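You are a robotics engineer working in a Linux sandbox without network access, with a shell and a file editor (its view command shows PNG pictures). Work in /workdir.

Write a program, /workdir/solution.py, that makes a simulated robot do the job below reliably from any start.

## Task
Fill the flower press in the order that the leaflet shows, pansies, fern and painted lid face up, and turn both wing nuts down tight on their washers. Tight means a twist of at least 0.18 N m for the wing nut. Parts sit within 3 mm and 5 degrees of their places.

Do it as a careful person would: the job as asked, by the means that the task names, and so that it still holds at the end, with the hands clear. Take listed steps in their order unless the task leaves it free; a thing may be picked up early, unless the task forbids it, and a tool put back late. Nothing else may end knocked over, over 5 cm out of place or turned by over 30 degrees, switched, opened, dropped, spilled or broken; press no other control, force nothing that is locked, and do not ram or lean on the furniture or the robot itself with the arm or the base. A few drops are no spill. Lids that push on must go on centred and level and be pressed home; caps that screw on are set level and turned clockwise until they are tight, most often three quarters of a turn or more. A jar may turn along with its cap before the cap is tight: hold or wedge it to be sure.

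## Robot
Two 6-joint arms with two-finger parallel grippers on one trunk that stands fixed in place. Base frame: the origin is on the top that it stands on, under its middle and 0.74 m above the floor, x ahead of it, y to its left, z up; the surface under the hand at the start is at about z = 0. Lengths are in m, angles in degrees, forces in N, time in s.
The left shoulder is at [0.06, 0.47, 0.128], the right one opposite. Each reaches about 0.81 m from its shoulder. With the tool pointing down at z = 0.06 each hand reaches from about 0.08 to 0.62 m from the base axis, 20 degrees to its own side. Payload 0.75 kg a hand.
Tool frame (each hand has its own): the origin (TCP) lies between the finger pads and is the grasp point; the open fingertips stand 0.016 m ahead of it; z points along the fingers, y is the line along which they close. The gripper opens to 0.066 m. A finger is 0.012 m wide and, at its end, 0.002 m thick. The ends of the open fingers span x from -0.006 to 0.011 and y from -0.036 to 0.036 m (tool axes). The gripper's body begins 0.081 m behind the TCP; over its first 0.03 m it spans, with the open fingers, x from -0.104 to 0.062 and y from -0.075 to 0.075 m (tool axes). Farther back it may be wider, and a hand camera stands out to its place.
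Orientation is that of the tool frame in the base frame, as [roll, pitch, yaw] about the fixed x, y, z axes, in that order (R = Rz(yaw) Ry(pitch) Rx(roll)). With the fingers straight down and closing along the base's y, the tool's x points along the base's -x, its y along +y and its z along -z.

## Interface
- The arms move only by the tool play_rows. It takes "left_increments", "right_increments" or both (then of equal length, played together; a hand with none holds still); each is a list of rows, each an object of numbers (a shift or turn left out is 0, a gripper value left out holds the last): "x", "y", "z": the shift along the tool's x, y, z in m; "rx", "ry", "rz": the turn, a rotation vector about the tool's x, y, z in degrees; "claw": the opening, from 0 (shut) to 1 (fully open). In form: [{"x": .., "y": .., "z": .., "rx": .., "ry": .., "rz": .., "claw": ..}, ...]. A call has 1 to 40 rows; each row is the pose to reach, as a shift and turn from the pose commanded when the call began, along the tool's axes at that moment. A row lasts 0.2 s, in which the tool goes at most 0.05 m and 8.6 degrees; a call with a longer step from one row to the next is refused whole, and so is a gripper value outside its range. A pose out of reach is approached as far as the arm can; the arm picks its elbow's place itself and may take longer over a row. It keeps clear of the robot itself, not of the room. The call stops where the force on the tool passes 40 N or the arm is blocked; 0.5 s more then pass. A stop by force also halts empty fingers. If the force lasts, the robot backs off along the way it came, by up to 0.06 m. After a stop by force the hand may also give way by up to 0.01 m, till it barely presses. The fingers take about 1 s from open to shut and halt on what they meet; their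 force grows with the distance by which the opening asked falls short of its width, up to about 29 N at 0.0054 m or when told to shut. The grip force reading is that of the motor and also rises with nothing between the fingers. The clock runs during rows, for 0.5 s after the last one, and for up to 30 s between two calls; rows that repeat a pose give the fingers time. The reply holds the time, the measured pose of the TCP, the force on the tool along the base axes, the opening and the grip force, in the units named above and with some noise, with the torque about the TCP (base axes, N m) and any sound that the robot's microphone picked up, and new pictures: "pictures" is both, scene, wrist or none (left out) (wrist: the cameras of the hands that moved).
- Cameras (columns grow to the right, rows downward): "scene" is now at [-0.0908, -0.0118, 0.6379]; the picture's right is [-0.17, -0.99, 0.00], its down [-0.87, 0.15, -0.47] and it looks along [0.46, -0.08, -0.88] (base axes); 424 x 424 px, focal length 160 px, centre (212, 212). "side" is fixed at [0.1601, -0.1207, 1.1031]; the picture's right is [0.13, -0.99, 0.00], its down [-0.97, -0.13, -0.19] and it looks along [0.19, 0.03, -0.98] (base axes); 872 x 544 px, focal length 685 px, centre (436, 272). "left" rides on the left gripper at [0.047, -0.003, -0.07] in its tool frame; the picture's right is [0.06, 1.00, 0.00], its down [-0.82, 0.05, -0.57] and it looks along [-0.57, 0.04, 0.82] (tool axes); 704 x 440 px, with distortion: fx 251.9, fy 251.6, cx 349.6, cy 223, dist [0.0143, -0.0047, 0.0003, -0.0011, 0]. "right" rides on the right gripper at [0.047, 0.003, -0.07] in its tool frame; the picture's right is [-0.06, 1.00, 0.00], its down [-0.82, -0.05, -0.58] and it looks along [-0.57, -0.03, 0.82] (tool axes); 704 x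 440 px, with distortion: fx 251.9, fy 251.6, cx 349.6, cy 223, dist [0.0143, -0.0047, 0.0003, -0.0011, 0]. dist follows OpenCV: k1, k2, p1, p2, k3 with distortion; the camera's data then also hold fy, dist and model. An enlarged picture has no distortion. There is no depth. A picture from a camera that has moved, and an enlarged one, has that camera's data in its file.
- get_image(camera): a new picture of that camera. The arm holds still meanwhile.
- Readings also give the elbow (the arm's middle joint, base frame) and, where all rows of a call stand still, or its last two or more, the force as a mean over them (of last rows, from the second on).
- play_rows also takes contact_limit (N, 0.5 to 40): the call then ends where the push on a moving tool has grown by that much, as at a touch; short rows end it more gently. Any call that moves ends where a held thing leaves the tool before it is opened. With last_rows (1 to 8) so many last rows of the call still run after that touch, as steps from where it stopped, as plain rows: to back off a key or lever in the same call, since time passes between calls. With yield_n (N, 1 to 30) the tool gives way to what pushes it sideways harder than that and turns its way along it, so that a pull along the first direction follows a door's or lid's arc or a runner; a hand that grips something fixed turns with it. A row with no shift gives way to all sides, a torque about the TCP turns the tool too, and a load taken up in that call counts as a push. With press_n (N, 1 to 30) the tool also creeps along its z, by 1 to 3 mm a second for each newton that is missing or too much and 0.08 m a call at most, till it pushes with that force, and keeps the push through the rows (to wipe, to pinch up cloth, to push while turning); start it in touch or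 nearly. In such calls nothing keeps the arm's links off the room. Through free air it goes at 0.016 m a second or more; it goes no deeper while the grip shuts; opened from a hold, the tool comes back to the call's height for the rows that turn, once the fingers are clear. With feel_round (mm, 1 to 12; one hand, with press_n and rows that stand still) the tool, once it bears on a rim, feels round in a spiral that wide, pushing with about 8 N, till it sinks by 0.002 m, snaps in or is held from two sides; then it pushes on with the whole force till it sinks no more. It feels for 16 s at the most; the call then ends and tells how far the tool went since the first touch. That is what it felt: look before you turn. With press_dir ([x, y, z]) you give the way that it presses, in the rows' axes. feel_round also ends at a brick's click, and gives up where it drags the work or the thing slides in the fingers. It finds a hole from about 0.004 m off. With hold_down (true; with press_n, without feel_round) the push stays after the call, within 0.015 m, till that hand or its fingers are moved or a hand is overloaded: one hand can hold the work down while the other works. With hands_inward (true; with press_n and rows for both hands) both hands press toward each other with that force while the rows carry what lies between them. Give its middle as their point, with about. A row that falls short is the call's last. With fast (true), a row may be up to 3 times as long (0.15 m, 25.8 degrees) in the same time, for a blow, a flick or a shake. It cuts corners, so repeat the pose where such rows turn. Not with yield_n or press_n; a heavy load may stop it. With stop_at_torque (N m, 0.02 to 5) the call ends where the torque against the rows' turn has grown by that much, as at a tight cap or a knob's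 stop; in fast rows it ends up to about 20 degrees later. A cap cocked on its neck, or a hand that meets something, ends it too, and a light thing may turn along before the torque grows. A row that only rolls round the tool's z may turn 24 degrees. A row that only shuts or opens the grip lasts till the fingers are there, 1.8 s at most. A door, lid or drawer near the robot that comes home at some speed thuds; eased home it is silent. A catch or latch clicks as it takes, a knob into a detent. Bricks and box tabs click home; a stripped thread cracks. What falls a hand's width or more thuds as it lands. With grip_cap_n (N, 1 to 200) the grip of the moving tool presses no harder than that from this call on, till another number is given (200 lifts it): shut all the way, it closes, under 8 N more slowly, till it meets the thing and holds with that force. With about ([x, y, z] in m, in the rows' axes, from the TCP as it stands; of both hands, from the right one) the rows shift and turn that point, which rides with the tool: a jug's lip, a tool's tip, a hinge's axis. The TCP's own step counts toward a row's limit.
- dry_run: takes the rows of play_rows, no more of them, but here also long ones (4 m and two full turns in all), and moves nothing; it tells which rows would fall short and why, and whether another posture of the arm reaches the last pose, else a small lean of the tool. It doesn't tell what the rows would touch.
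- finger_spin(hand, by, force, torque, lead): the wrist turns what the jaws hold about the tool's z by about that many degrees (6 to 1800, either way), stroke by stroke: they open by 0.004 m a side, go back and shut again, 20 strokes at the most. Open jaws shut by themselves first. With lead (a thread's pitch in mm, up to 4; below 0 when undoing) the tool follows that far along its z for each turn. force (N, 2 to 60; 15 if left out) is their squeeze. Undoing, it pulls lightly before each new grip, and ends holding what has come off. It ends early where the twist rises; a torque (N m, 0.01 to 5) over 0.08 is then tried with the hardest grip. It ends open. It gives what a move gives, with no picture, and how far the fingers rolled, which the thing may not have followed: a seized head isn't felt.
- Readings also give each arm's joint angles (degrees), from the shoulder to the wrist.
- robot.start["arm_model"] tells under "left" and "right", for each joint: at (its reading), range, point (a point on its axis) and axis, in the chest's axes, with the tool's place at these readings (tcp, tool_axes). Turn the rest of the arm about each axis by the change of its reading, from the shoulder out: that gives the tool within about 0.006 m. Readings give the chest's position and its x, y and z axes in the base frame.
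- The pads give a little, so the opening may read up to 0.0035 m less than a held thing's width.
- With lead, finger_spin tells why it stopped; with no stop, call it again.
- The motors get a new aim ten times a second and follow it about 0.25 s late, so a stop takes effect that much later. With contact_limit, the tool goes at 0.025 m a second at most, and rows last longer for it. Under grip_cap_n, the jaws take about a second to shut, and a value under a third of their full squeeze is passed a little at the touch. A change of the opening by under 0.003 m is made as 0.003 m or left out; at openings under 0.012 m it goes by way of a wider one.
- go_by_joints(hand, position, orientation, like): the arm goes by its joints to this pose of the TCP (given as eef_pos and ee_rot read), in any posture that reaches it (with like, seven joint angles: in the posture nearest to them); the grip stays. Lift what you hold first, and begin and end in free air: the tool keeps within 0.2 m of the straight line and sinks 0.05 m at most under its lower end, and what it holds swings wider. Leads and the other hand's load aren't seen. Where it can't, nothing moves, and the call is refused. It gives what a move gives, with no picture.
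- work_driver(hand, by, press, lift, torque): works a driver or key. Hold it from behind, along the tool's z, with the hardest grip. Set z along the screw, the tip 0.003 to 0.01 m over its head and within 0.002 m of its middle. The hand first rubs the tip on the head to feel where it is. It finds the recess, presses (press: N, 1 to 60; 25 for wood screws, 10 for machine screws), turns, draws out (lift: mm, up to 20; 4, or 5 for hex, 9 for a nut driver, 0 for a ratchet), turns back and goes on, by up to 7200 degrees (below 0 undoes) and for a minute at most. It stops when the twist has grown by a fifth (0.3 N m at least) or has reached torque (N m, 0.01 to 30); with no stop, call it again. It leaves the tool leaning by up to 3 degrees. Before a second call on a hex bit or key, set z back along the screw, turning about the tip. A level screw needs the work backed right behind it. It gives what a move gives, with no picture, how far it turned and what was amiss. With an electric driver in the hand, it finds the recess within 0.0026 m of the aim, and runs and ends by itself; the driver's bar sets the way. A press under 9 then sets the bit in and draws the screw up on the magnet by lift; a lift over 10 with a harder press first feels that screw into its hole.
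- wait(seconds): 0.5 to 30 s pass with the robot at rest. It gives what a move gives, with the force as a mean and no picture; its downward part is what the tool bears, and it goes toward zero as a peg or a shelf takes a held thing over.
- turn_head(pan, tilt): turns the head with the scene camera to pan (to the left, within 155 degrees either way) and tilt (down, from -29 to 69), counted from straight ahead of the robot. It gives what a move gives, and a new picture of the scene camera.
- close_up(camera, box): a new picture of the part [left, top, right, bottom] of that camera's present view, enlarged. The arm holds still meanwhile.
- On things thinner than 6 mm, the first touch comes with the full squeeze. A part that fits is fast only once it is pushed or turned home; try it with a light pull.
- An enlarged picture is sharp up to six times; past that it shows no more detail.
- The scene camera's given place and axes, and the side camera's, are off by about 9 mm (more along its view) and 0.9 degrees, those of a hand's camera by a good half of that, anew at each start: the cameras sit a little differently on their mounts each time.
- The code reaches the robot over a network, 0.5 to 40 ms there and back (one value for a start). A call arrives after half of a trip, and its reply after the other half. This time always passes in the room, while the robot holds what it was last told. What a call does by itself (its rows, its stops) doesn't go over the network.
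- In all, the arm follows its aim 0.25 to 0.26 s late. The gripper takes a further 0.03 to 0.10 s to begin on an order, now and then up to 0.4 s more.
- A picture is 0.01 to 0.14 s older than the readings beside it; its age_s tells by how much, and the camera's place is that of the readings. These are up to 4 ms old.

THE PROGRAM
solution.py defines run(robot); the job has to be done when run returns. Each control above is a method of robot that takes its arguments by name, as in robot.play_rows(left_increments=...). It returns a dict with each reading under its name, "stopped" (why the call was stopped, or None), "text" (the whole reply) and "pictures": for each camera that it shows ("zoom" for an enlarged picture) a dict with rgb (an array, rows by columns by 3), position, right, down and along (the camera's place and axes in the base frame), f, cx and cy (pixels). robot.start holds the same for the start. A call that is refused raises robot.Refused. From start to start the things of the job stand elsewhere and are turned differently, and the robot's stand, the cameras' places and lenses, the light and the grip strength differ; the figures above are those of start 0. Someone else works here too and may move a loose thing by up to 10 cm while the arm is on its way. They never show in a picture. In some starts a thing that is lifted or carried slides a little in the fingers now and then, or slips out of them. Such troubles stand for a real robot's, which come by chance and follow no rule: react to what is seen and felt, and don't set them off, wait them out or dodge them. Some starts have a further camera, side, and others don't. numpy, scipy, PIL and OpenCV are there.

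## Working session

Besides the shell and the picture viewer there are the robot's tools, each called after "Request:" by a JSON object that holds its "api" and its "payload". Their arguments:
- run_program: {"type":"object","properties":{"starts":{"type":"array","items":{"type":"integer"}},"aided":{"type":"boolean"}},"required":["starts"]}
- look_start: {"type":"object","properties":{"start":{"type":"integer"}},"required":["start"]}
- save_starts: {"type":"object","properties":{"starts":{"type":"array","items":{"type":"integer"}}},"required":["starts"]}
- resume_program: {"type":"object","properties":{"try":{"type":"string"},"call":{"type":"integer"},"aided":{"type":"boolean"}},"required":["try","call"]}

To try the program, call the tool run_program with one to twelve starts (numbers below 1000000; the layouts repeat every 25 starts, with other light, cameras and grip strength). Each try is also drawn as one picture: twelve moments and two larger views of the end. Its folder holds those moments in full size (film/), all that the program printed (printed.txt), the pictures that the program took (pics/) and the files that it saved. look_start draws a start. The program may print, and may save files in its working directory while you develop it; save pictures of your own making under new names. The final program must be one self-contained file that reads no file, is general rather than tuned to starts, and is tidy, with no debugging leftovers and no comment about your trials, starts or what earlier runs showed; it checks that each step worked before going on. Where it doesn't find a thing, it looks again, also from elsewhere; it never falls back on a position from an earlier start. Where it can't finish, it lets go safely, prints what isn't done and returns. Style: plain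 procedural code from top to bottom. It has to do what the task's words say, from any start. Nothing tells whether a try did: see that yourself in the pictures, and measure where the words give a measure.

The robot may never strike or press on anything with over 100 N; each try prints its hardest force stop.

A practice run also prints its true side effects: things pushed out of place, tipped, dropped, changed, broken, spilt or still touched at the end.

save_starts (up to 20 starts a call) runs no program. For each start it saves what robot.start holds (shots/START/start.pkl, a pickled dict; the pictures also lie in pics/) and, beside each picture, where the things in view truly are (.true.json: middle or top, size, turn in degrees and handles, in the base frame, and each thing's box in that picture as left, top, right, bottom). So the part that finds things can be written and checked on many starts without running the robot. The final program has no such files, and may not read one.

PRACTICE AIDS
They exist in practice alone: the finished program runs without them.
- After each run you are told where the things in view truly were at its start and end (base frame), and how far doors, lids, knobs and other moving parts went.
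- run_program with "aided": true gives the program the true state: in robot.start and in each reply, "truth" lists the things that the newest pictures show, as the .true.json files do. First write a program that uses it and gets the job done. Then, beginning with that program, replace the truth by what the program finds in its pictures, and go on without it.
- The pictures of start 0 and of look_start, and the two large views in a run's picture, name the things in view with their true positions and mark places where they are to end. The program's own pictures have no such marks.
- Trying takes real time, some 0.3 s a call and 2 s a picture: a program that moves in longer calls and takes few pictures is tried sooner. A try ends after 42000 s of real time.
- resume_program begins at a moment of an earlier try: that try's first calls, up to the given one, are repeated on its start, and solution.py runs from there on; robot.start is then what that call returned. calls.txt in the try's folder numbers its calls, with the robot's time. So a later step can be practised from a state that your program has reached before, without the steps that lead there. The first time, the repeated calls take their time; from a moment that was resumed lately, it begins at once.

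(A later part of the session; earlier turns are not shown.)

```bash
cd /workdir; ls; ls runs | tail -12; wc -l src/*.py dev/*.py; cat src/p1_core.py
```

```text
__pycache__
dev
pics
runs
shots
solution.py
src
start0
024_start4
025_start4
026_start4
027_start0
027_start4
027_start9
028_start0
028_start1
028_start2
028_start3
028_start5
028_start9
   572 src/p1_core.py
   332 src/p2_vision.py
   360 src/p3_hands.py
   390 src/p4_task.py
     9 dev/build.py
    84 dev/debug.py
    37 dev/e1.py
     9 dev/e10.py
    14 dev/e11.py
    43 dev/e2.py
    18 dev/e3.py
    44 dev/e4.py
    17 dev/e5.py
    51 dev/e6.py
     7 dev/e7.py
    19 dev/e8.py
    26 dev/e9.py
     3 dev/ed.py
    89 dev/grid.py
    20 dev/kin.py
    16 dev/lagv.py
    23 dev/leaf.py
    37 dev/lib0.py
     1 dev/m0.py
    14 dev/mont.py
    13 dev/ns.py
    43 dev/off.py
     8 dev/pv.py
    17 dev/summ.py
    10 dev/t1.py
    11 dev/t10.py
    17 dev/t11.py
    11 dev/t12.py
    31 dev/t13.py
    12 dev/t14.py
    15 dev/t15.py
    13 dev/t16.py
    20 dev/t17.py
    17 dev/t18.py
     9 dev/t19.py
    20 dev/t2.py
    10 dev/t20.py
    15 dev/t21.py
    17 dev/t22.py
    21 dev/t23.py
    12 dev/t24.py
    20 dev/t25.py
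    19 dev/t3.py
    14 dev/t4.py
    23 dev/t5.py
    16 dev/t6.py
    34 dev/t7.py
    44 dev/t8.py
    33 dev/t9.py
    22 dev/v0.py
  2802 total
"""Fill the flower press in the leaflet's order and turn both wing nuts tight.

Everything is measured in the frame of the project board (x away from the robot, y to the left, z up).
The grid printed on the board tells where a hand camera truly is, and that keeps each arm calibrated.
"""
import cv2
import numpy as np
from scipy import ndimage
from scipy.optimize import least_squares
from scipy.spatial.transform import Rotation

RAD = np.pi / 180
UP = np.array([0.0, 0.0, 1.0])

# The board: height of its top, half size, and the spacing and origin of its grid.
MAT = 0.013
BOARD = np.array([0.19, 0.44])
GRID = 0.0254
GRID_ORIGIN = np.array([-0.160, 0.420])

# The hand: full opening, and the corners of the open fingertips in the tool frame.
OPENING = 0.066
TIP = 0.016
TIP_CORNERS = np.array([[0.0082, -0.033, TIP], [-0.0018, -0.033, TIP], [0.0082, 0.033, TIP], [-0.0018, 0.033, TIP]])

# How far each joint rests behind its command after moving down or up its range; learnt further at work.
FRICTION_LAG = np.array([[-0.15, -2.0, -0.7, -0.12, -0.18, -0.12], [0.15, -0.1, 0.1, 0.12, 0.12, 0.15]]) * RAD
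LAG_RANGE = np.array([0.25, 1.0, 0.7, 0.3, 0.3, 0.25]) * RAD

# Spread of an arm's unknown errors: joint zeros, wrist sag, place of its foot, place and turn of its camera.
ERROR_SPREAD = np.r_[0.03, 0.01, 0.01, 0.04, 0.04, 0.04, 0.01, 0.01, 0.02, 0.02, 0.002, [0.006] * 3, [0.008] * 3]


class Setback(Exception):
    """A step did not work out; the message says what was seen or felt."""


# ---------------------------------------------------------------- geometry

def rot_y(a):
    return np.array([[np.cos(a), 0, np.sin(a)], [0, 1, 0], [-np.sin(a), 0, np.cos(a)]])


def rot_z(a):
    return np.array([[np.cos(a), -np.sin(a), 0], [np.sin(a), np.cos(a), 0], [0, 0, 1]])


def turn(vector):
    return cv2.Rodrigues(np.array(vector, float))[0]


def turn_vector(R):
    return Rotation.from_matrix(R).as_rotvec()


def wrap(value, period=2 * np.pi):
    return (value + period / 2) % period - period / 2


def norm(v):
    return np.linalg.norm(v, axis=-1)


def heading(v):
    return np.arctan2(v[1], v[0])


def tilt_of(R):
    return np.arccos(np.clip(R[2, 2], -1, 1))


def tool_down(yaw, lean=0.0):
    """Tool axes with the camera looking toward yaw and the fingers leaning that way by lean."""
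    return rot_z(yaw) @ rot_y(np.pi - lean)


def jacobian(function, x, step=1e-5):
    y = function(x)
    return y, np.column_stack([(function(x + step * e) - y) / step for e in np.eye(len(x))])


# ---------------------------------------------------------------- arm model

def make_arm(start, name):
    model = start["arm_model"][name]
    used = [0, 1, 3, 4, 5, 6]
    shoulder, elbow, wrist = (np.array(model["point"][j]) for j in (1, 3, 5))
    upper = elbow - shoulder
    side = np.sign(shoulder[1])
    outward = rot_z(-side * model["at"][0] * RAD)[:, 0]
    arm = dict(name=name, side=side, shoulder=shoulder + start["chest position"],
               lengths=(norm(upper), norm(wrist - elbow), norm(model["tcp"] - wrist)),
               crook=np.arctan2(upper @ outward, upper[2]) - model["at"][1] * RAD,
               limits=np.array(model["range"])[used] * RAD, lag=FRICTION_LAG.copy(),
               errors=np.zeros(len(ERROR_SPREAD)), spread=np.diag(ERROR_SPREAD ** 2), held=None, calibrated=False)
    p, R = read_pose(start, name)
    view = make_view(start["pictures"][name])
    arm["mount"] = (R.T @ (view["p"] - p), R.T @ view["R"])
    arm["q"] = inverse(arm, p, R)
    arm["aim"] = arm["q"].copy()
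    return arm


def read_pose(reply, name):
    R = Rotation.from_euler("xyz", reply[name + "_ee_rot"], degrees=True).as_matrix()
    return np.array(reply[name + "_eef_pos"], float), R


def forward(arm, q):
    """The pose that the robot reads for joint angles q, in its own frame."""
    upper, fore, hand = arm["lengths"]
    forearm = rot_z(q[0]) @ rot_y(q[1] + q[2])
    R = forearm @ rot_z(q[3]) @ rot_y(q[4]) @ rot_z(q[5])
    elbow = arm["shoulder"] + upper * (rot_z(q[0]) @ rot_y(q[1] + arm["crook"]))[:, 2]
    return elbow + fore * forearm[:, 2] + hand * R[:, 2], R


def inverse(arm, p, R):
    upper, fore, hand = arm["lengths"]
    d = p - hand * R[:, 2] - arm["shoulder"]
    bend = np.arccos(np.clip((d @ d - upper ** 2 - fore ** 2) / (2 * upper * fore), -1, 1))
    lift = np.arctan2(norm(d[:2]), d[2]) - np.arctan2(fore * np.sin(bend), upper + fore * np.cos(bend))
    W = (rot_z(heading(d)) @ rot_y(lift + bend)).T @ R
    return np.array([heading(d), lift - arm["crook"], bend + arm["crook"],
                     heading(W[:, 2]), tilt_of(W), np.arctan2(W[2, 1], -W[2, 0])])


def joint_errors(q, errors):
    forearm = rot_y(q[1] + q[2]) @ rot_z(q[3])
    moment = np.cross((forearm @ rot_y(q[4]))[:, 2], -UP)
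    return errors[:6] + [0, 0, 0, errors[6] * moment @ forearm[:, 2], errors[7] * moment @ forearm[:, 1], 0]


def hand_pose(w, arm, q=None, errors=None):
    """Where the tool truly is, on the board."""
    q = arm["q"] if q is None else q
    errors = arm["errors"] if errors is None else errors
    p, R = forward(arm, q + joint_errors(q, errors))
    origin, axes = w["board"]
    return axes.T @ (p + errors[8:11] - origin), axes.T @ R


def camera_mount(arm, errors):
    return arm["mount"][0] + errors[11:14], turn(errors[14:17]) @ arm["mount"][1]


def camera_pose(w, arm, q, errors):
    p, R = hand_pose(w, arm, q, errors)
    place, axes = camera_mount(arm, errors)
    return p + R @ place, R @ axes


def joints_for(w, arm, p, R):
    """The joint readings at which the tool truly has this pose on the board."""
    origin, axes = w["board"]
    q = inverse(arm, origin + axes @ p - arm["errors"][8:11], axes @ R)
    return q - joint_errors(q, arm["errors"])


def ease(w, arm, p, R):
    """The angle that is left to the nearest joint limit, stretched elbow or straight wrist."""
    q = joints_for(w, arm, p, R)
    room = np.minimum(q - arm["limits"][:, 0], arm["limits"][:, 1] - q).min() - 4 * RAD
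    return min(room, q[2] - arm["crook"] - 16 * RAD, q[4] - 15 * RAD)


def learn(arm, misfit, noise):
    """One Kalman step on the arm's errors, for a misfit that should be zero."""
    y, J = jacobian(misfit, arm["errors"])
    gain = arm["spread"] @ J.T @ np.linalg.inv(J @ arm["spread"] @ J.T + noise)
    arm["errors"] = arm["errors"] - gain @ y
    arm["spread"] = arm["spread"] - gain @ J @ arm["spread"]


# ---------------------------------------------------------------- moving

def take_readings(w, reply):
    for arm in w["arms"]:
        arm["q"] = inverse(arm, *read_pose(reply, arm["name"]))
        arm["joints"] = reply[arm["name"] + "_joint angles"]
        arm["gap"] = reply[arm["name"] + "_finger_gap"]
        arm["torque"] = np.array(reply[arm["name"] + "_ft_torque"])
    return reply


def play(w, arm, poses, claws=None, **options):
    """Send the tool through poses given in the robot's frame."""
    p0, R0 = forward(arm, arm["aim"])
    rows = []
    for i, (p, R) in enumerate(poses):
        values = np.r_[R0.T @ (p - p0), turn_vector(R0.T @ R) / RAD]
        rows.append(dict(zip(("x", "y", "z", "rx", "ry", "rz"), np.round(values, 6).tolist())))
        if claws is not None:
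            rows[-1]["claw"] = float(np.clip(claws[i] / OPENING, 0, 1))
    reply = take_readings(w, w["robot"].play_rows(**{arm["name"] + "_increments": rows}, **options))
    arm["aim"] = arm["q"].copy() if reply["stopped"] else inverse(arm, *poses[-1])
    return reply


def drive(w, arm, aim, speed=0.15, rest=0):
    """Move the command along a straight line to the joint angles aim, then rest some rows."""
    start = arm["aim"]
    (p0, R0), (p1, _) = forward(arm, start), forward(arm, aim)
    parts = [R0] + [forward(arm, start + (aim - start) * s)[1] for s in (0.25, 0.5, 0.75, 1)]
    angle = 4 * max(norm(turn_vector(a.T @ b)) for a, b in zip(parts, parts[1:]))
    count = int(np.ceil(1.4 * max(norm(p1 - p0) / (0.2 * speed), angle / (8 * RAD), 0.1)))
    t = np.arange(1, count + 1) / count
    shares = np.r_[t - 0.4 * np.sin(2 * np.pi * t) / (2 * np.pi), np.ones(rest)]
    poses = [(p0 + (p1 - p0) * s, forward(arm, start + (aim - start) * s)[1]) for s in shares]
    size = 40 if angle < 160 * RAD else 20
    for i in range(0, len(poses), size):
        reply = play(w, arm, poses[i:i + size])
        if reply["stopped"]:
            raise Setback(f"the {arm['name']} arm was stopped: {reply['stopped']}")
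        if arm["held"] and arm["gap"] < arm["held"]["gap"] - 0.004:
            raise Setback(f"the {arm['held']['kind']} is no longer between the fingers")


def step_joints(w, arm, goal, speed=0.15, rest=4, free=True):
    """Command the joints past goal by their friction lag; in free air, learn that lag."""
    need = goal - arm["q"]
    moving = abs(need) > 0.03 * RAD
    way = ((need > 0).astype(int), np.arange(6))
    drive(w, arm, np.where(moving, goal + arm["lag"][way], arm["aim"]), speed, rest)
    if free and rest >= 3:
        seen = np.clip(arm["aim"] - arm["q"], FRICTION_LAG[way] - LAG_RANGE, FRICTION_LAG[way] + LAG_RANGE)
        arm["lag"][way] += moving * 0.4 * (seen - arm["lag"][way])


def move(w, arm, p, R, speed=0.15, rest=0, free=True):
    if ease(w, arm, p, R) < -8 * RAD:
        raise Setback(f"the {arm['name']} arm does not reach {np.round(p, 3)}")
    step_joints(w, arm, joints_for(w, arm, p, R), speed, rest, free)


def settle(w, arm, p, R, within=0.0006, speed=0.1, tries=6, lever=0.03):
    """Move to a pose and correct until points within lever of the fingertips are that close to theirs."""
    p = np.asarray(p, float)

    def misses(q):
        now, axes = hand_pose(w, arm, q)
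        return np.r_[now + TIP * axes[:, 2] - p - TIP * R[:, 2], turn_vector(axes @ R.T)]

    for _ in range(tries):
        miss, J = jacobian(misses, arm["q"])
        level = abs(miss[2]) < 0.0015 and norm(miss[3:5]) < 1.2 * RAD
        if level and np.hypot(norm(miss[:2]), lever * miss[5]) < within:
            return True
        by_wrist = np.r_[0, 0, 0, -np.linalg.lstsq(J[[0, 1, 5], 3:], miss[[0, 1, 5]], rcond=None)[0]]
        if level and norm((miss + J @ by_wrist)[3:5]) < 0.9 * RAD:
            step_joints(w, arm, arm["q"] + by_wrist, rest=3)
        else:
            move(w, arm, p, R, speed, rest=4)
    return norm(misses(arm["q"])[:2]) < within


def nudge(w, arm, shift):
    """Shift the command itself, for joints that friction is not holding back any further."""
    p, R = forward(arm, arm["aim"])
    drive(w, arm, inverse(arm, p + w["board"][1] @ shift, R), 0.04, rest=3)


def roll(w, arm, by, step=22.5 * RAD, **options):
    """Turn the tool about its own axis, clockwise from above if by is positive. Gives why it was stopped, if it was."""
    angles = np.linspace(0, by / RAD, int(np.ceil(abs(by) / step)) + 1)[1:]
    rows = [dict(rz=float(angle)) for angle in np.r_[angles, angles[-1]]]
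    reply = take_readings(w, w["robot"].play_rows(**{arm["name"] + "_increments": rows}, **options))
    arm["aim"] = arm["q"].copy() if reply["stopped"] else arm["aim"] + by * np.eye(6)[5]
    return reply["stopped"]


def set_fingers(w, arm, gap, force=200):
    here = forward(arm, arm["aim"])
    play(w, arm, [here] * (9 if force < 8 else 3), [gap] * 9, grip_cap_n=force)


def fix_command(w, arm):
    """Rows count from the commanded pose, which is not read out: in free air, set it to a known one."""
    p, R = forward(arm, arm["aim"])
    angles = Rotation.from_matrix(R).as_euler("xyz", degrees=True)
    try:
        take_readings(w, w["robot"].go_by_joints(hand=arm["name"], position=p.tolist(), orientation=angles.tolist(), like=arm["joints"]))
    except w["robot"].Refused:
        pass


def park(w, arm):
    """Raise the arm out of the head camera's view, above its own end of the board."""
    p, R = forward(arm, arm["aim"])
    spot = arm["shoulder"] + [0.18, 0, 0.2]
    if norm(p - spot) > 0.03:
        if p[2] < 0.14:
            rise(w, arm, 0.15)
        drive(w, arm, inverse(arm, spot, tool_down(0)), speed=0.22)
        fix_command(w, arm)


def rise(w, arm, height):
    """Go up to a height, drawing in toward the shoulder where the arm is too short."""
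    p, R = hand_pose(w, arm)
    if p[2] < height - 0.004:
        goal = np.r_[p[:2], height]
        inward = w["board"][1].T @ -rot_z(arm["q"][0])[:, 0]
        while joints_for(w, arm, goal, R)[2] < arm["crook"] + 14 * RAD:
            goal = goal + 0.002 * inward
        step_joints(w, arm, joints_for(w, arm, goal, R), 0.1, rest=0)


# ---------------------------------------------------------------- cameras

def make_view(picture):
    focal = np.array([picture["f"], picture.get("fy", picture["f"])], float)
    centre = np.array([picture["cx"], picture["cy"]], float)
    rgb = np.ascontiguousarray(picture["rgb"], np.uint8)
    if "dist" in picture:
        K = np.array([[focal[0], 0, centre[0]], [0, focal[1], centre[1]], [0, 0, 1]])
        maps = cv2.initUndistortRectifyMap(K, np.array(picture["dist"], float), None, K, rgb.shape[1::-1], cv2.CV_32FC1)
        rgb = cv2.remap(rgb, *maps, cv2.INTER_CUBIC, borderMode=cv2.BORDER_REPLICATE)
    axes = Rotation.from_matrix(np.column_stack([picture["right"], picture["down"], picture["along"]])).as_matrix()
    return dict(rgb=rgb, focal=focal, centre=centre, p=np.array(picture["position"], float), R=axes)


def project(view, points):
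    d = (points - view["p"]) @ view["R"]
    return d[..., :2] / np.maximum(d[..., 2:], 1e-3) * view["focal"] + view["centre"]


def sight_lines(view, pixels):
    d = (pixels - view["centre"]) / view["focal"]
    return np.concatenate([d, np.ones_like(d[..., :1])], -1) @ view["R"].T


def on_level(view, pixels, z):
    d = sight_lines(view, pixels)
    return view["p"] + d * (z - view["p"][2]) / d[..., 2:]


def tones(rgb, blur=1.0):
    """Blueness, greenness and lightness of each pixel, as logarithms."""
    log = np.log(cv2.GaussianBlur(rgb.astype(np.float32), (0, 0), blur) + 4)
    return log[..., 2] - log[..., 0], log[..., 1] - (log[..., 0] + log[..., 2]) / 2, log.mean(-1)


def mat_pixels(rgb):
    blue, green, light = tones(rgb)
    rough = (blue > 0.15) & (blue < 0.9) & (abs(green) < 0.12) & (light > 4.0)
    if rough.sum() < 500:
        return rough & False
    b, g, l = (np.median(t[rough]) for t in (blue, green, light))
    return (abs(blue - b) < 0.4 * b + 0.02) & (abs(green - g) < 0.05) & (light > l - 0.55) & (light < l + 0.45)


def shrink(mask, by):
    return cv2.erode(mask.astype(np.uint8), np.ones((2 * by + 1,) * 2, np.uint8), borderValue=0) > 0


def grow(mask, by):
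    return cv2.dilate(mask.astype(np.uint8), cv2.getStructuringElement(cv2.MORPH_ELLIPSE, (2 * by + 1,) * 2)) > 0


def biggest_outline(mask):
    outlines = cv2.findContours(mask.astype(np.uint8), cv2.RETR_EXTERNAL, cv2.CHAIN_APPROX_NONE)[0]
    if not outlines:
        raise Setback("the picture does not show what was looked for")
    return max(outlines, key=cv2.contourArea)[:, 0]


def grid_points(view):
    """Points on the board's thin light lines, with the direction across each line."""
    mat = shrink(mat_pixels(view["rgb"]), 4)
    if mat.sum() < 500:
        return np.zeros((0, 2)), np.zeros((0, 2))
    gy, gx = np.gradient(cv2.GaussianBlur(view["rgb"].astype(np.float32).mean(-1), (0, 0), 1.3))
    (gxy, gxx), gyy = np.gradient(gx), np.gradient(gy, axis=0)
    weight = (np.maximum(np.hypot((gxx - gyy) / 2, gxy) - (gxx + gyy) / 2, 0) * mat) ** 2
    angle = np.arctan2(cv2.GaussianBlur(-2 * gxy * weight, (0, 0), 3), cv2.GaussianBlur((gyy - gxx) * weight, (0, 0), 3)) / 2
    nx, ny = np.cos(angle), np.sin(angle)
    crest = -(gxx * nx * nx + 2 * gxy * nx * ny + gyy * ny * ny)
    offset = (gx * nx + gy * ny) / np.maximum(crest, 1e-6)
    found = mat & (abs(offset) < 0.6) & (crest > max(3 * np.median(abs(gxx + gyy)[mat]), 0.15))
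    across = np.stack([nx[found], ny[found]], -1)
    pixels = np.argwhere(found)[:, ::-1] + across * offset[found][:, None]
    d = sight_lines(view, pixels)
    steep = d[:, 2] < -0.4 * norm(d)
    return pixels[steep], across[steep]


def grid_coordinates(view, pixels, across):
    """For each line point: the board axis that it marks, its place on it, metres a pixel, and if it lines up."""
    d, R = sight_lines(view, pixels), view["R"]
    slope = (MAT - view["p"][2]) * (R[:2, :2] - d[:, :2, None] / d[:, 2, None, None] * R[2, :2])
    slope = slope / d[:, 2, None, None] / view["focal"][0]
    match = abs(np.einsum("nij,nj->ni", slope, across)) / norm(slope)
    pick = (np.arange(len(d)), match.argmax(1))
    return pick[1], on_level(view, pixels, MAT)[pick], norm(slope)[pick], match[pick] > 0.96


def level_by_lines(view, pixels, across, spread):
    """The camera's axes from the directions of the longer pieces of line."""
    axis, _, _, good = grid_coordinates(view, pixels, across)
    normals, along, weights = [], [], []
    for a in (0, 1):
        some = pixels[good & (axis == a)]
        columns, rows = np.round(some).astype(int).T
        drawn = np.zeros(view["rgb"].shape[:2], bool)
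        drawn[rows, columns] = True
        piece = ndimage.label(grow(drawn, 2))[0][rows, columns]
        for k in np.flatnonzero(np.bincount(piece, minlength=1) >= 14):
            points = some[piece == k]
            _, size, ways = np.linalg.svd(points - points.mean(0), full_matrices=False)
            if size[1] < 0.5 * np.sqrt(len(points)):
                normal = np.cross(*sight_lines(view, points.mean(0) + np.outer([0, 1], ways[0])))
                normals.append(normal / norm(normal))
                along.append(np.eye(3)[1 - a])
                weights.append(1 / ((0.6 / size[0]) ** 2 + 0.004 ** 2))
    change = np.zeros(3)
    for scale in (0.1, 0.06, 0.04, 0.03, 0.02, 0.015, 0.01) if len(normals) > 3 else ():
        turned = np.array(normals) @ turn(change).T
        miss, J = (turned * along).sum(1), np.cross(turned, along)
        weight = np.array(weights) / (1 + (miss / scale) ** 2) ** 2
        change -= np.linalg.solve(J.T * weight @ J + np.eye(3) / spread ** 2, J.T @ (miss * weight) + change / spread ** 2)
    return turn(change) @ view["R"]


def place_by_grid(view, rough):
    """The view with its camera's true pose and that pose's covariance, or None where too little grid shows."""
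    pixels, across = grid_points(view)
    if len(pixels) < 200:
        return None
    fit = dict(view)
    if rough:
        fit["R"] = level_by_lines(view, pixels, across, 0.04)
        axis, place, size, good = grid_coordinates(fit, pixels, across)
        height = view["p"][2] - MAT
        heights = height + np.arange(-0.02, 0.02, 0.0005)
        beats = np.exp(2j * np.pi * np.outer(heights / height, place - view["p"][axis]) / GRID) * good / (1 + (size / 0.0008) ** 2)
        sums = np.array([beats[:, axis == a].sum(1) for a in (0, 1)])
        best = abs(sums).sum(0).argmax()
        shift = wrap(GRID_ORIGIN - np.angle(sums[:, best]) * GRID / (2 * np.pi) - view["p"][:2], GRID)
        fit["p"] = np.r_[view["p"][:2] + shift, MAT + heights[best]]
    pull = np.diag([1 / 0.001 ** 2] * 3 + [1 / 0.005 ** 2] * 3) * (0.01 if rough else 2)
    for scale in (6, 4, 3, 2, 1.5, 1, 1, 1):
        axis, place, size, good = grid_coordinates(fit, pixels, across)
        d = sight_lines(fit, pixels)
        blur = np.hypot(size, 0.0004)
        miss = wrap(place - GRID_ORIGIN[axis], GRID) / blur
        slide = np.eye(3)[axis] - np.outer(d[np.arange(len(d)), axis] / d[:, 2], UP)
        J = np.c_[slide, np.cross(d, slide) * (MAT - fit["p"][2]) / d[:, 2:]] / blur[:, None]
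        good &= size < GRID / 8
        weight = good / (1 + (miss / scale) ** 2) ** 2
        info = J.T * weight @ J + pull
        moved = np.r_[fit["p"] - view["p"], turn_vector(fit["R"] @ view["R"].T)]
        change = -np.linalg.solve(info, J.T @ (miss * weight) + pull @ moved)
        fit["p"], fit["R"] = fit["p"] + change[:3], turn(change[3:]) @ fit["R"]
    on_line = good & (abs(miss) < 1)
    if on_line.sum() < max(150, 0.85 * good.sum()):
        return None
    return dict(fit, spread=10 * np.linalg.inv(info))


def learn_from_view(w, arm, q, view):
    def misfit(errors):
        p, R = camera_pose(w, arm, q, errors)
        return np.r_[p - view["p"], turn_vector(R @ view["R"].T)]

    arm["spread"][:6, :6] += np.diag([0.0003] * 3 + [0.001] * 3) ** 2
    learn(arm, misfit, view["spread"] + np.diag([0.0001] * 3 + [0.0007] * 3) ** 2)


def hand_picture(w, arm):
    view = make_view(w["robot"].get_image(camera=arm["name"])["pictures"][arm["name"]])
    view["p"], view["R"] = camera_pose(w, arm, arm["q"], arm["errors"])
    return view


def look(w, arm):
    """A picture from the hand, with the camera's pose on the board."""
    take_readings(w, w["robot"].wait(seconds=0.5))
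    view = hand_picture(w, arm)
    placed = place_by_grid(view, False) or place_by_grid(view, True)
    if placed and norm(placed["p"] - view["p"]) < 0.008:
        learn_from_view(w, arm, arm["q"], placed)
        view["p"], view["R"] = camera_pose(w, arm, arm["q"], arm["errors"])
    return view


def calibrate_hand(w, arm):
    """Learn the arm's errors from its fingertips and from the grid, as seen in several postures."""
    side, shots = arm["side"], []
    arm.update(errors=np.zeros(len(ERROR_SPREAD)), spread=np.diag(ERROR_SPREAD ** 2))
    for x, y, z, yaw, lean in ((-0.17, 0.30, 0.19, 0, 0), (-0.09, 0.27, 0.15, 100, 0), (-0.10, 0.20, 0.15, 30, 25),
                               (-0.14, 0.24, 0.15, 170, 0), (-0.10, 0.20, 0.15, -20, 0)):
        move(w, arm, np.array([x, side * y, z]), tool_down(-side * yaw * RAD, lean * RAD), speed=0.2, rest=6)
        shots.append((arm["q"], hand_picture(w, arm)))

    # The fingers are what stays dark in all of the pictures.
    grey = np.sort([view["rgb"].max(-1) for _, view in shots], axis=0)[-2].astype(np.float32)
    grey = cv2.resize(cv2.GaussianBlur(grey, (0, 0), 0.5), None, fx=4, fy=4, interpolation=cv2.INTER_CUBIC)
    middle, low = 4 * (shots[0][1]["centre"] + [0, 60]).astype(int)
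    dark = grey < (np.median(grey[:low // 2]) + np.percentile(grey[low:], 25)) / 2
    corners = []
    for inward, left in ((1, 0), (-1, middle)):
        outline = (biggest_outline(dark[:low, left:left + middle]) + [left, 0] + 0.5) / 4 - 0.5
        corners += [outline[(outline @ way).argmax()] for way in ([inward * 0.85, -0.55], [inward, 0.12])]

    def corner_misfit(errors):
        place, axes = camera_mount(arm, errors)
        return (project(dict(shots[0][1], p=place, R=axes), TIP_CORNERS) - corners).ravel()

    for blur in (6, 1):
        learn(arm, corner_misfit, blur ** 2 * np.diag([0.5, 1, 0.5, 2.5] * 2) ** 2)

    # The board's corner in the first picture tells which line of the grid is which.
    used = 0
    for q, view in shots:
        view["p"], view["R"] = camera_pose(w, arm, q, arm["errors"])
        placed = place_by_grid(view, True)
        if placed and not used:
            rim = on_level(placed, biggest_outline(shrink(grow(shrink(mat_pixels(view["rgb"]), 2), 4), 1)), MAT)
            corner = np.array([np.percentile(rim[:, 0], 1), side * np.percentile(side * rim[:, 1], 99)])
            placed["p"][:2] += GRID * np.round((BOARD * [-1, side] - corner) / GRID)
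        if placed:
            learn_from_view(w, arm, q, dict(placed, spread=placed["spread"] * 100))
            learn_from_view(w, arm, q, placed)
            used += 1
        elif not used:
            break
    if used < 3:
        raise Setback(f"the {arm['name']} hand's camera does not show the board's grid")
    arm["calibrated"] = True


def head_picture(w, corners):
    """An enlarged picture from the head that takes in these points of the board."""
    pixels = project(w["head"], corners)
    middle, half = (pixels.min(0) + pixels.max(0)) / 2, np.ptp(pixels, axis=0).max() / 2 + 2
    size = np.array(w["head"]["rgb"].shape[1::-1])
    half = min(half, size.min() / 2)
    middle = np.clip(middle, half, size - half)
    reply = w["robot"].close_up(camera="scene", box=np.round(np.r_[middle - half, middle + half]).astype(int).tolist())
    return dict(make_view(reply["pictures"]["zoom"]), p=w["head"]["p"], R=w["head"]["R"])


def find_board(w):
    """Find the board by its outline, and from then on place the head camera relative to it."""
    w["head"] = make_view(take_readings(w, w["robot"].turn_head(pan=-8, tilt=55))["pictures"]["scene"])
    rim = on_level(w["head"], biggest_outline(grow(shrink(mat_pixels(w["head"]["rgb"]), 1), 3)), MAT)
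    middle = (rim.min(0) + rim.max(0)) / 2
    view = head_picture(w, middle + np.array([[x, y, 0] for x in (-0.24, 0.26) for y in (-0.52, 0.52)]))
    mat = mat_pixels(view["rgb"])
    near = abs(on_level(view, np.indices(mat.shape)[::-1].transpose(1, 2, 0), MAT) - middle)[..., :2] < BOARD + 0.07
    whole = np.zeros(mat.shape, np.uint8)
    cv2.fillPoly(whole, [biggest_outline(grow(shrink(mat & near.all(-1), 1), 8))], 1)
    cv2.fillPoly(whole, [cv2.convexHull(np.argwhere(grow(shrink(mat, 1), 2) & (whole > 0))[:, ::-1])], 2)
    outline = biggest_outline(whole == 2).astype(float)
    (x, y), _, angle = cv2.minAreaRect(on_level(view, outline, MAT)[:, :2].astype(np.float32))
    origin, axes = np.array([x, y, 0]), rot_z(wrap(angle, 90) * RAD)

    def placed(change):
        return dict(view, p=axes.T @ (view["p"] - origin) + change[:3], R=turn(change[3:]) @ axes.T @ view["R"])

    def misfit(change):
        beyond = (abs(on_level(placed(change), outline, MAT)[:, :2]) - BOARD).max(1)
        return np.r_[beyond / 0.002, change / 0.02]

    fit = least_squares(misfit, np.zeros(6), loss="cauchy", x_scale=0.01)
    if np.mean(abs(fit.fun) < 2) < 0.7:
        raise Setback("the head camera does not show the project board")
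    w["board"] = (origin, axes)
    w["head"].update(p=placed(fit.x)["p"], R=placed(fit.x)["R"])
```

```bash
cd /workdir; cat src/p2_vision.py
```

```text
# ---------------------------------------------------------------- the parts

def block(x, y, z):
    return np.array([[a, b, c] for a in x for b in y for c in z], float)


def disc(radius, z, x=0.0, count=24):
    angles = np.arange(count) * 2 * np.pi / count
    return np.array([[x + radius * np.cos(a), radius * np.sin(a), c] for a in angles for c in z])


def plate(thickness, *colours):
    rims = [disc(0.004, [thickness], x) for x in (-STUD, STUD)]
    return dict(solids=[block(np.linspace(-0.095, 0.095, 11), (-0.027, 0.027), (0, thickness))], rims=rims, width=0.054,
                height=thickness, colours=colours, cell=0.002, rests=[(0, rot_z(a * RAD)) for a in range(0, 180, 4)])


# Each part has its origin in the middle of its underside. A rest is a height and turn at which it is looked for.
RISER = 0.021
STUD, STUD_TOP = 0.08, 0.074
HUB = 0.0069
WING = np.array([[6.8, 3.2], [14, 6.2], [17.6, 15.1], [14.8, 19.8], [10.3, 18.8], [5.3, 10.2]]) / 1000
WING_TIPS = np.array([[0, -WING[2, 0], WING[2, 1]], [0, WING[2, 0], WING[2, 1]]])
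NUT_RESTS = ([(0, rot_z(a * RAD)) for a in range(0, 180, 15)]
             + [(z, rot_z(a * RAD) @ rot_y(pitch * RAD) @ rot_z(roll * RAD)) for a in range(0, 360, 15)
                for z, pitch, roll in ((HUB, 90, -16), (HUB, 90, 0), (HUB, 90, 16), (0.0102, 115, 0))])
PARTS = {
    "base": dict(plate(0.0165, "wood"), rims=[]),
    "card": plate(0.004, "wood"),
    "felt": plate(0.004, "red"),
    "pansies": plate(0.004, "pale", "purple"),
    "fern": plate(0.004, "pale", "leaf"),
    "lid": plate(0.012, "teal", "petal"),
    "washer": dict(solids=[disc(0.012, [0.003])], rims=[disc(0.0038, [0.003])], width=0.024, height=0.003, colours=("steel",),
                   cell=0.001, rests=[(0, np.eye(3))]),
    "nut": dict(solids=[disc(HUB, (0, 0.0096))] + [np.array([[x, s * r, z] for r, z in WING for x in (-0.0015, 0.0015)]) for s in (-1, 1)],
                rims=[], width=2 * WING[2, 0], height=WING[:, 1].max(), colours=("brass",), cell=0.001, rests=NUT_RESTS),
    "studs": dict(solids=[np.r_[disc(0.003, np.linspace(0.054, STUD_TOP - 0.0015, 3), x), disc(0.0019, [STUD_TOP], x)] for x in (-STUD, STUD)],
                  rims=[], colours=("steel",), open_below=0.056),
}
PRINTS = dict(pansies="purple", fern="leaf", lid="petal")

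# The layers in the leaflet's order, and the press as one body at each stage of its filling.
LEAFLET = ["card", "pansies", "felt", "card", "fern", "felt", "card", "lid"]
STAGES = ["base"] + [f"press filled to layer {n + 1}" for n in range(len(LEAFLET))]
for below, stage, layer in zip(STAGES, STAGES[1:], LEAFLET):
    PARTS[stage] = dict(plate(PARTS[below]["height"] + PARTS[layer]["height"], *{*PARTS[below]["colours"], *PARTS[layer]["colours"]}), rims=[])
FILLED = STAGES[-1]


def is_plate(kind):
    return kind not in ("washer", "nut")


def placed_solids(kind, p, R):
    return [p + solid @ R.T for solid in PARTS[kind]["solids"]]


def finger_solids(gap):
    return [np.r_[block((-0.002, 0.0082), side * (gap / 2 + np.array([0, 0.002])), [TIP]),
                  block((-0.026, 0.032), side * (gap / 2 + np.array([0, 0.009])), [-0.045]),
                  block((-0.02, 0.02), [side * (gap / 2 + 0.024)], (-0.045, -0.065))] for side in (-1, 1)]


# ---------------------------------------------------------------- finding and measuring parts

def ramp(value, low, high):
    return np.clip((value - low) / (high - low), 0, 1)


def study(view, camera):
    """Add to a view how well each pixel fits each colour, judged against the board as this camera shows it."""
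    mat = shrink(mat_pixels(view["rgb"]), 2)
    blue, green, light = tones(view["rgb"], 0.7)
    if mat.mean() > 0.08 or "mat" not in camera:
        camera["mat"] = [np.median(t[mat]) for t in (blue, green, light)]
    blue, green, light = (t - m for t, m in zip((blue, green, light), camera["mat"]))
    warm, cool, lit = ramp(blue, -0.5, -0.68), ramp(blue, -0.3, -0.1), ramp(light, -1.2, -0.8)
    grey = ramp(blue, -0.12, -0.26) * ramp(blue, -0.72, -0.58) * ramp(abs(green), 0.16, 0.09)
    view["colours"] = dict(
        mat=ramp(np.hypot(blue, 2 * green), 0.34, 0.18), wood=warm * ramp(abs(green - 0.05), 0.18, 0.11) * lit,
        brass=ramp(blue, -0.35, -0.55) * ramp(green, 0.03, 0.11) * ramp(green, 0.36, 0.28), red=warm * ramp(green, -0.1, -0.2),
        teal=cool * ramp(green, 0.12, 0.24), purple=cool * ramp(green, -0.08, -0.18), leaf=ramp(blue, -0.28, -0.42) * ramp(green, 0.16, 0.26),
        pale=ramp(blue, -0.12, -0.24) * ramp(blue, -0.78, -0.66) * ramp(light, 0.28, 0.44),
        petal=ramp(green, 0.14, 0.06) * ramp(light, 0.2, 0.4), steel=grey * ramp(light, -0.8, -0.5))
    view["light"] = light
    beyond = abs(on_level(view, np.indices(mat.shape)[::-1].transpose(1, 2, 0), MAT)[..., :2]) > BOARD - 0.003
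    view["table"] = beyond.any(-1) & (view["colours"]["wood"] > 0.3)
    view["smooth"] = cv2.GaussianBlur(view["rgb"].astype(np.float32), (0, 0), 0.6)
    view["seen"] = shrink(np.ones(mat.shape, bool), 3)
    return view


def hull(view, solid):
    """The corners of a convex solid that make its outline in a view, in order, and their pixels."""
    solid = solid[(solid - view["p"]) @ view["R"][:, 2] > 0.008]
    pixels = project(view, solid)
    order = cv2.convexHull(pixels.astype(np.float32), returnPoints=False)[:, 0] if len(solid) > 2 else []
    return solid[order], pixels[order]


def silhouette(view, solids):
    mask = np.zeros(view["rgb"].shape[:2], np.uint8)
    for solid in solids:
        pixels = hull(view, solid)[1]
        if len(pixels):
            cv2.fillConvexPoly(mask, np.round(pixels * 8).astype(np.int32), 1, shift=3)
    return mask > 0


def without(view, solids):
    return dict(view, seen=view["seen"] & ~grow(silhouette(view, solids), 3))


def sample(image, pixels):
    pixels = pixels.astype(np.float32)
    return cv2.remap(image.astype(np.float32, copy=False), pixels[..., 0], pixels[..., 1], cv2.INTER_LINEAR)


def likeness(view, kind):
    return np.max([view["colours"][colour] for colour in PARTS[kind]["colours"]], axis=0)


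def level_grid(centre, half, cell, z):
    x, y = (c + cell * np.arange(-round(h / cell), round(h / cell) + 1) for c, h in zip(centre, half))
    return np.stack(np.broadcast_arrays(x[None], y[:, None], z), -1)


def search(view, kind, centre, half, least):
    """Rough poses, with their scores, at which a part lying at centre's height and within half of it matches the view."""
    part = PARTS[kind]
    cell, level = part["cell"], centre[2] + (0.008 if kind == "nut" else part["height"])
    pad = int(max(norm(solid).max() for solid in part["solids"]) * 1.15 / cell) + 5
    grid = level_grid(centre[:2], np.array([half, half]) + pad * cell, cell, level)
    pixels = project(view, grid)
    seen = sample(view["seen"] & ~(view["table"] & ("wood" in part["colours"])), pixels)
    match = seen * (2 * sample(likeness(view, kind), pixels) - 1)
    if (match > 0).sum() < 60:
        return []
    ray = np.r_[centre[:2], level] - view["p"]
    found = []
    for lift, R in part["rests"]:
        z, inside = centre[2] + lift, np.zeros((2 * pad + 1,) * 2, np.uint8)
        for k, solid in enumerate(part["solids"] + part["rims"]):
            solid = solid @ R.T + z * UP
            flat = (solid[:, :2] - np.outer(solid[:, 2] - level, ray[:2] / ray[2])) / cell + pad
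            cv2.fillConvexPoly(inside, cv2.convexHull(np.round(flat * 8).astype(np.int32)), int(k < len(part["solids"])), shift=3)
        ring = grow(inside, 3) & (inside == 0)
        pattern = (inside / inside.sum() - ring / ring.sum()).astype(np.float32)
        score = cv2.matchTemplate(match, pattern, cv2.TM_CCORR) / np.maximum(cv2.matchTemplate(seen, abs(pattern), cv2.TM_CCORR), 1.3)
        peaks = (score > least) & (score == cv2.dilate(score, np.ones((9, 9), np.uint8)))
        found += [(score[i, j], np.r_[grid[i + pad, j + pad, :2], z], R) for i, j in np.argwhere(peaks)]
    return sorted(found, key=lambda f: -f[0])


def outline(view, kind, p, R):
    """Points along the part's visible outline, and the way out of the part in the picture."""
    part = PARTS[kind]
    loops = [hull(view, solid) for solid in placed_solids(kind, p, R)]
    count = len(loops)
    loops += [hull(view, p + rim @ R.T) for rim in part["rims"]]
    points, ways = [np.zeros((0, 3))], [np.zeros((0, 2))]
    for k, (corners, pixels) in enumerate(loops):
        if len(corners) < 3:
            continue
        sides = np.roll(pixels, -1, 0) - pixels
        ends = np.r_[0, np.cumsum(np.minimum(norm(sides), 900))]
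        marks = np.arange(0.5, ends[-1], 4 if count == 1 and k == 0 and ends[-1] > 400 else 1.2)
        i = np.searchsorted(ends, marks) - 1
        some = corners[i] + (np.roll(corners, -1, 0) - corners)[i] * ((marks - ends[i]) / np.diff(ends)[i])[:, None]
        way = sides[i][:, ::-1] * [1, -1] / norm(sides[i])[:, None] * (1 if k < count else -1)
        keep = (some - p) @ R[:, 2] > part.get("open_below", -1)
        for _, other in loops[:k] + loops[k + 1:count] if k < count else ():
            if len(other) > 2:
                outward = (np.roll(other, -1, 0) - other)[:, ::-1] * [1, -1]
                keep &= (((project(view, some) + 1.5 * way)[:, None] - other) * outward).sum(-1).max(1) > 0
        points.append(some[keep])
        ways.append(way[keep])
    points, ways = np.concatenate(points), np.concatenate(ways)
    shown = sample(view["seen"], project(view, points)[None])[0] > 0.9 if len(points) else []
    return points[shown], ways[shown]


def edges(view, like, pixels, ways, span):
    """How far along each way the part's edge lies, and how clear that edge is."""
    steps = np.arange(-span - 3, span + 3.1, 0.5)
    lines = pixels[:, None] + steps[:, None] * ways[:, None]
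    colour, like, seen = sample(view["smooth"], lines), sample(like, lines), sample(view["seen"], lines)
    slope = norm(np.gradient(colour, 0.5, axis=1)) / (colour.mean(-1).mean(1, keepdims=True) + 20)
    slope = ndimage.gaussian_filter1d(slope, 1, axis=1)
    like = ndimage.uniform_filter1d(like, 4, axis=1)
    before, after, middle = like[:, 2:-10], like[:, 10:-2], slope[:, 6:-6]
    crest = (middle >= slope[:, 5:-7]) & (middle > slope[:, 7:-5]) & (seen[:, 6:-6] > 0.9)
    clear = crest * np.sqrt(middle) * ramp(middle, 0.015, 0.04) * (0.1 + before) * (0.3 + np.maximum(before - after, 0))
    rows, best = np.arange(len(lines)), (clear * np.exp(-0.7 * (steps[6:-6] / span) ** 2)).argmax(1)
    a, b, c = (slope[rows, best + 6 + k] for k in (-1, 0, 1))
    offset = steps[best + 6] + 0.5 * np.clip((c - a) / (2 * np.maximum(2 * b - a - c, 1e-9)), -0.5, 0.5)
    return offset, np.minimum(clear[rows, best] / 0.2, 1)


def freedom(x=0.0, z=0.0, tilt=0.0, yaw=0.0):
    """The ways in which a pose may be off, as columns: shift, and turn about the part's origin."""
    return np.diag([x, x, z, tilt * RAD, tilt * RAD, yaw * RAD])


def fit_outline(view, kind, p, R, free, slack):
    """Fit a pose that is within about slack of the part to its edges. Gives the pose and the share of edge found."""
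    like, amounts, start = likeness(view, kind), np.zeros(free.shape[1]), (p, R)
    widest = float(np.clip(slack * view["focal"][0] / norm(p - view["p"]), 3, 24))
    share = 0.0
    for span in np.round(np.r_[np.geomspace(widest, 3, 5), 2.5, 2.5] * 2) / 2:
        points, ways = outline(view, kind, p, R)
        if len(points) < 20:
            return p, R, 0.0
        own, pixels = (points - p) @ R, project(view, points)
        offset, clear = edges(view, like, pixels, ways, span)
        for scale in span * np.array([0.8, 0.5, 0.3]):
            d = (p + own @ R.T - view["p"]) @ view["R"]
            pull = np.c_[ways, -(ways * d[:, :2]).sum(1) / d[:, 2]] @ view["R"].T * view["focal"][0] / d[:, 2:]
            J = np.c_[pull, np.cross(own @ R.T, pull)] @ free
            miss = offset - ((project(view, p + own @ R.T) - pixels) * ways).sum(1)
            weight = clear / (1 + (miss / scale) ** 2) ** 2 / (6 * scale ** 2)
            amounts += np.linalg.solve(J.T * weight @ J + np.eye(len(amounts)), J.T @ (miss * weight) - amounts)
            change = free @ amounts
            p, R = start[0] + change[:3], turn(change[3:]) @ start[1]
        share = np.mean((abs(miss) < 1.3) * ramp(clear, 0.1, 0.4))
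    return p, R, share


def overlap(view, kind, p, R):
    """How well the part's colour fills its outline and ends there: 1 at best."""
    inside = silhouette(view, placed_solids(kind, p, R))
    ring = grow(inside, int(np.clip(0.003 * view["focal"][0] / norm(p - view["p"]), 2, 8))) & ~inside & view["seen"]
    ring &= ~(view["table"] & ("wood" in PARTS[kind]["colours"]))
    inside &= view["seen"]
    if min(inside.sum(), ring.sum()) < 30:
        return 0.0
    like = likeness(view, kind)
    return like[inside].mean() - like[ring].mean()


def mean_in(view, image, solids):
    inside = silhouette(view, solids) & view["seen"]
    return image[inside].mean() if inside.sum() > 3 else np.nan


def shows_hole(view, kind, p, R, x):
    """Whether the part's colour gives way at one of its holes; None where that is out of sight."""
    z = [PARTS[kind]["height"]]
    hole, face = (project(view, p + disc(radius, z, x) @ R.T)[None] for radius in (0.0015, 0.008))
    if sample(view["seen"], hole).min() < 0.9:
        return None
    change = [np.median(sample(image, face)) - np.percentile(sample(image, hole), 25) for image in (view["light"], likeness(view, kind))]
    return bool(max(change) > 0.25)


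def shows_studs(view, kind, p, R):
    heights = (PARTS[kind]["height"] + 0.002, max(MAT + STUD_TOP - p[2] - 0.006, 0.018))
    shafts = [mean_in(view, view["colours"]["steel"], [p + disc(0.002, heights, x) @ R.T]) for x in (-STUD, STUD)]
    return any(share > 0.4 for share in shafts) and not any(share < 0.2 for share in shafts)


def is_genuine(view, kind, p, R):
    """Tell a part from other things of its colour and size: by its print, its studs or its holes."""
    part = PARTS[kind]
    if not is_plate(kind):
        return kind == "nut" or shows_hole(view, kind, p, R, 0) is not False
    middle = [p + block((-0.05, 0.05), (-0.015, 0.015), [part["height"]]) @ R.T]
    if kind in PRINTS and not mean_in(view, view["colours"][PRINTS[kind]], middle) > 0.12:
        return False
    if kind in ("card", "felt") and mean_in(view, view["colours"]["pale"], middle) > 0.3:
        return False
    if kind in STAGES:
        return kind == FILLED or shows_studs(view, kind, p, R)
    return any(shows_hole(view, kind, p, R, x) for x in (-STUD, STUD))


def around(p, by):
    return [p + by * np.array(way) for way in ([0, 0, 0], [1, 0, 0], [-1, 0, 0], [0, 1, 0], [0, -1, 0])]


def measure(view, kind, centre, half):
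    """The parts of a kind that a view shows within half of centre, each with its fitted pose and a score."""
    found, tried = [], []
    for _, p, R in search(view, kind, centre, half, 0.3):
        middle = p + R[:, 2] * PARTS[kind]["height"] / 2
        if sum(norm(middle - other) < PARTS[kind]["width"] / 2 for other in tried) >= (4 if kind == "nut" else 1):
            continue
        tried.append(middle)
        free = freedom(0.006, 0.006, 3, 6)
        if kind in STAGES:
            _, p, R = (search(view, kind, p, 0.02, 0.3) + [(0, p, R)])[0]
        if kind == "nut":
            free = np.c_[freedom(0.003, 0.0003, 1.5, 10), np.r_[0, 0, 0, 15 * RAD * R[:, 2]]]
        guesses = [p, p - 0.008 * R[:, 0], p + 0.008 * R[:, 0]] if is_plate(kind) else around(p, 0.0015)
        p, R, share = max((fit_outline(view, kind, guess, R, free, 3 * PARTS[kind]["cell"]) for guess in guesses), key=lambda fit: fit[2])
        score = (overlap(view, kind, p, R) + share) / 2
        if score > 0.4 and is_genuine(view, kind, p, R):
            found.append(dict(kind=kind, p=p, R=R, score=score))
    return distinct(found)


def middle_of(thing):
    return thing["p"] + thing["R"][:, 2] * PARTS[thing["kind"]]["height"] / 2


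def spine(thing):
    """Points along the middle of a part; all of it lies within about half its width of them."""
    reach = 0.07 * is_plate(thing["kind"])
    return middle_of(thing) + np.outer(np.linspace(-reach, reach, 15), thing["R"][:, 0])


def apart(a, b):
    return norm(spine(a)[:, None, :2] - spine(b)[:, :2]).min()


def distinct(things):
    kept = []
    for thing in sorted(things, key=lambda t: -t["score"]):
        if all(apart(thing, other) > PARTS[thing["kind"]]["width"] / 2 for other in kept):
            kept.append(thing)
    return kept


def scan(views, kind, level):
    """All parts of a kind that lie on the board at about that height, in the head's pictures of its two halves."""
    tiles = [(0, 0.22, 0.25)] if is_plate(kind) else [(x, y, 0.08) for x in (-0.15, 0, 0.15) for y in (0.075, 0.225, 0.375)]
    found = [thing for view, side in zip(views, (1, -1)) for x, y, half in tiles
             for thing in measure(view, kind, np.array([x, side * y, level]), half)]
    return distinct([thing for thing in found if (abs(middle_of(thing)[:2]) < BOARD + 0.03 * (thing["score"] > 0.7)).all()])
```

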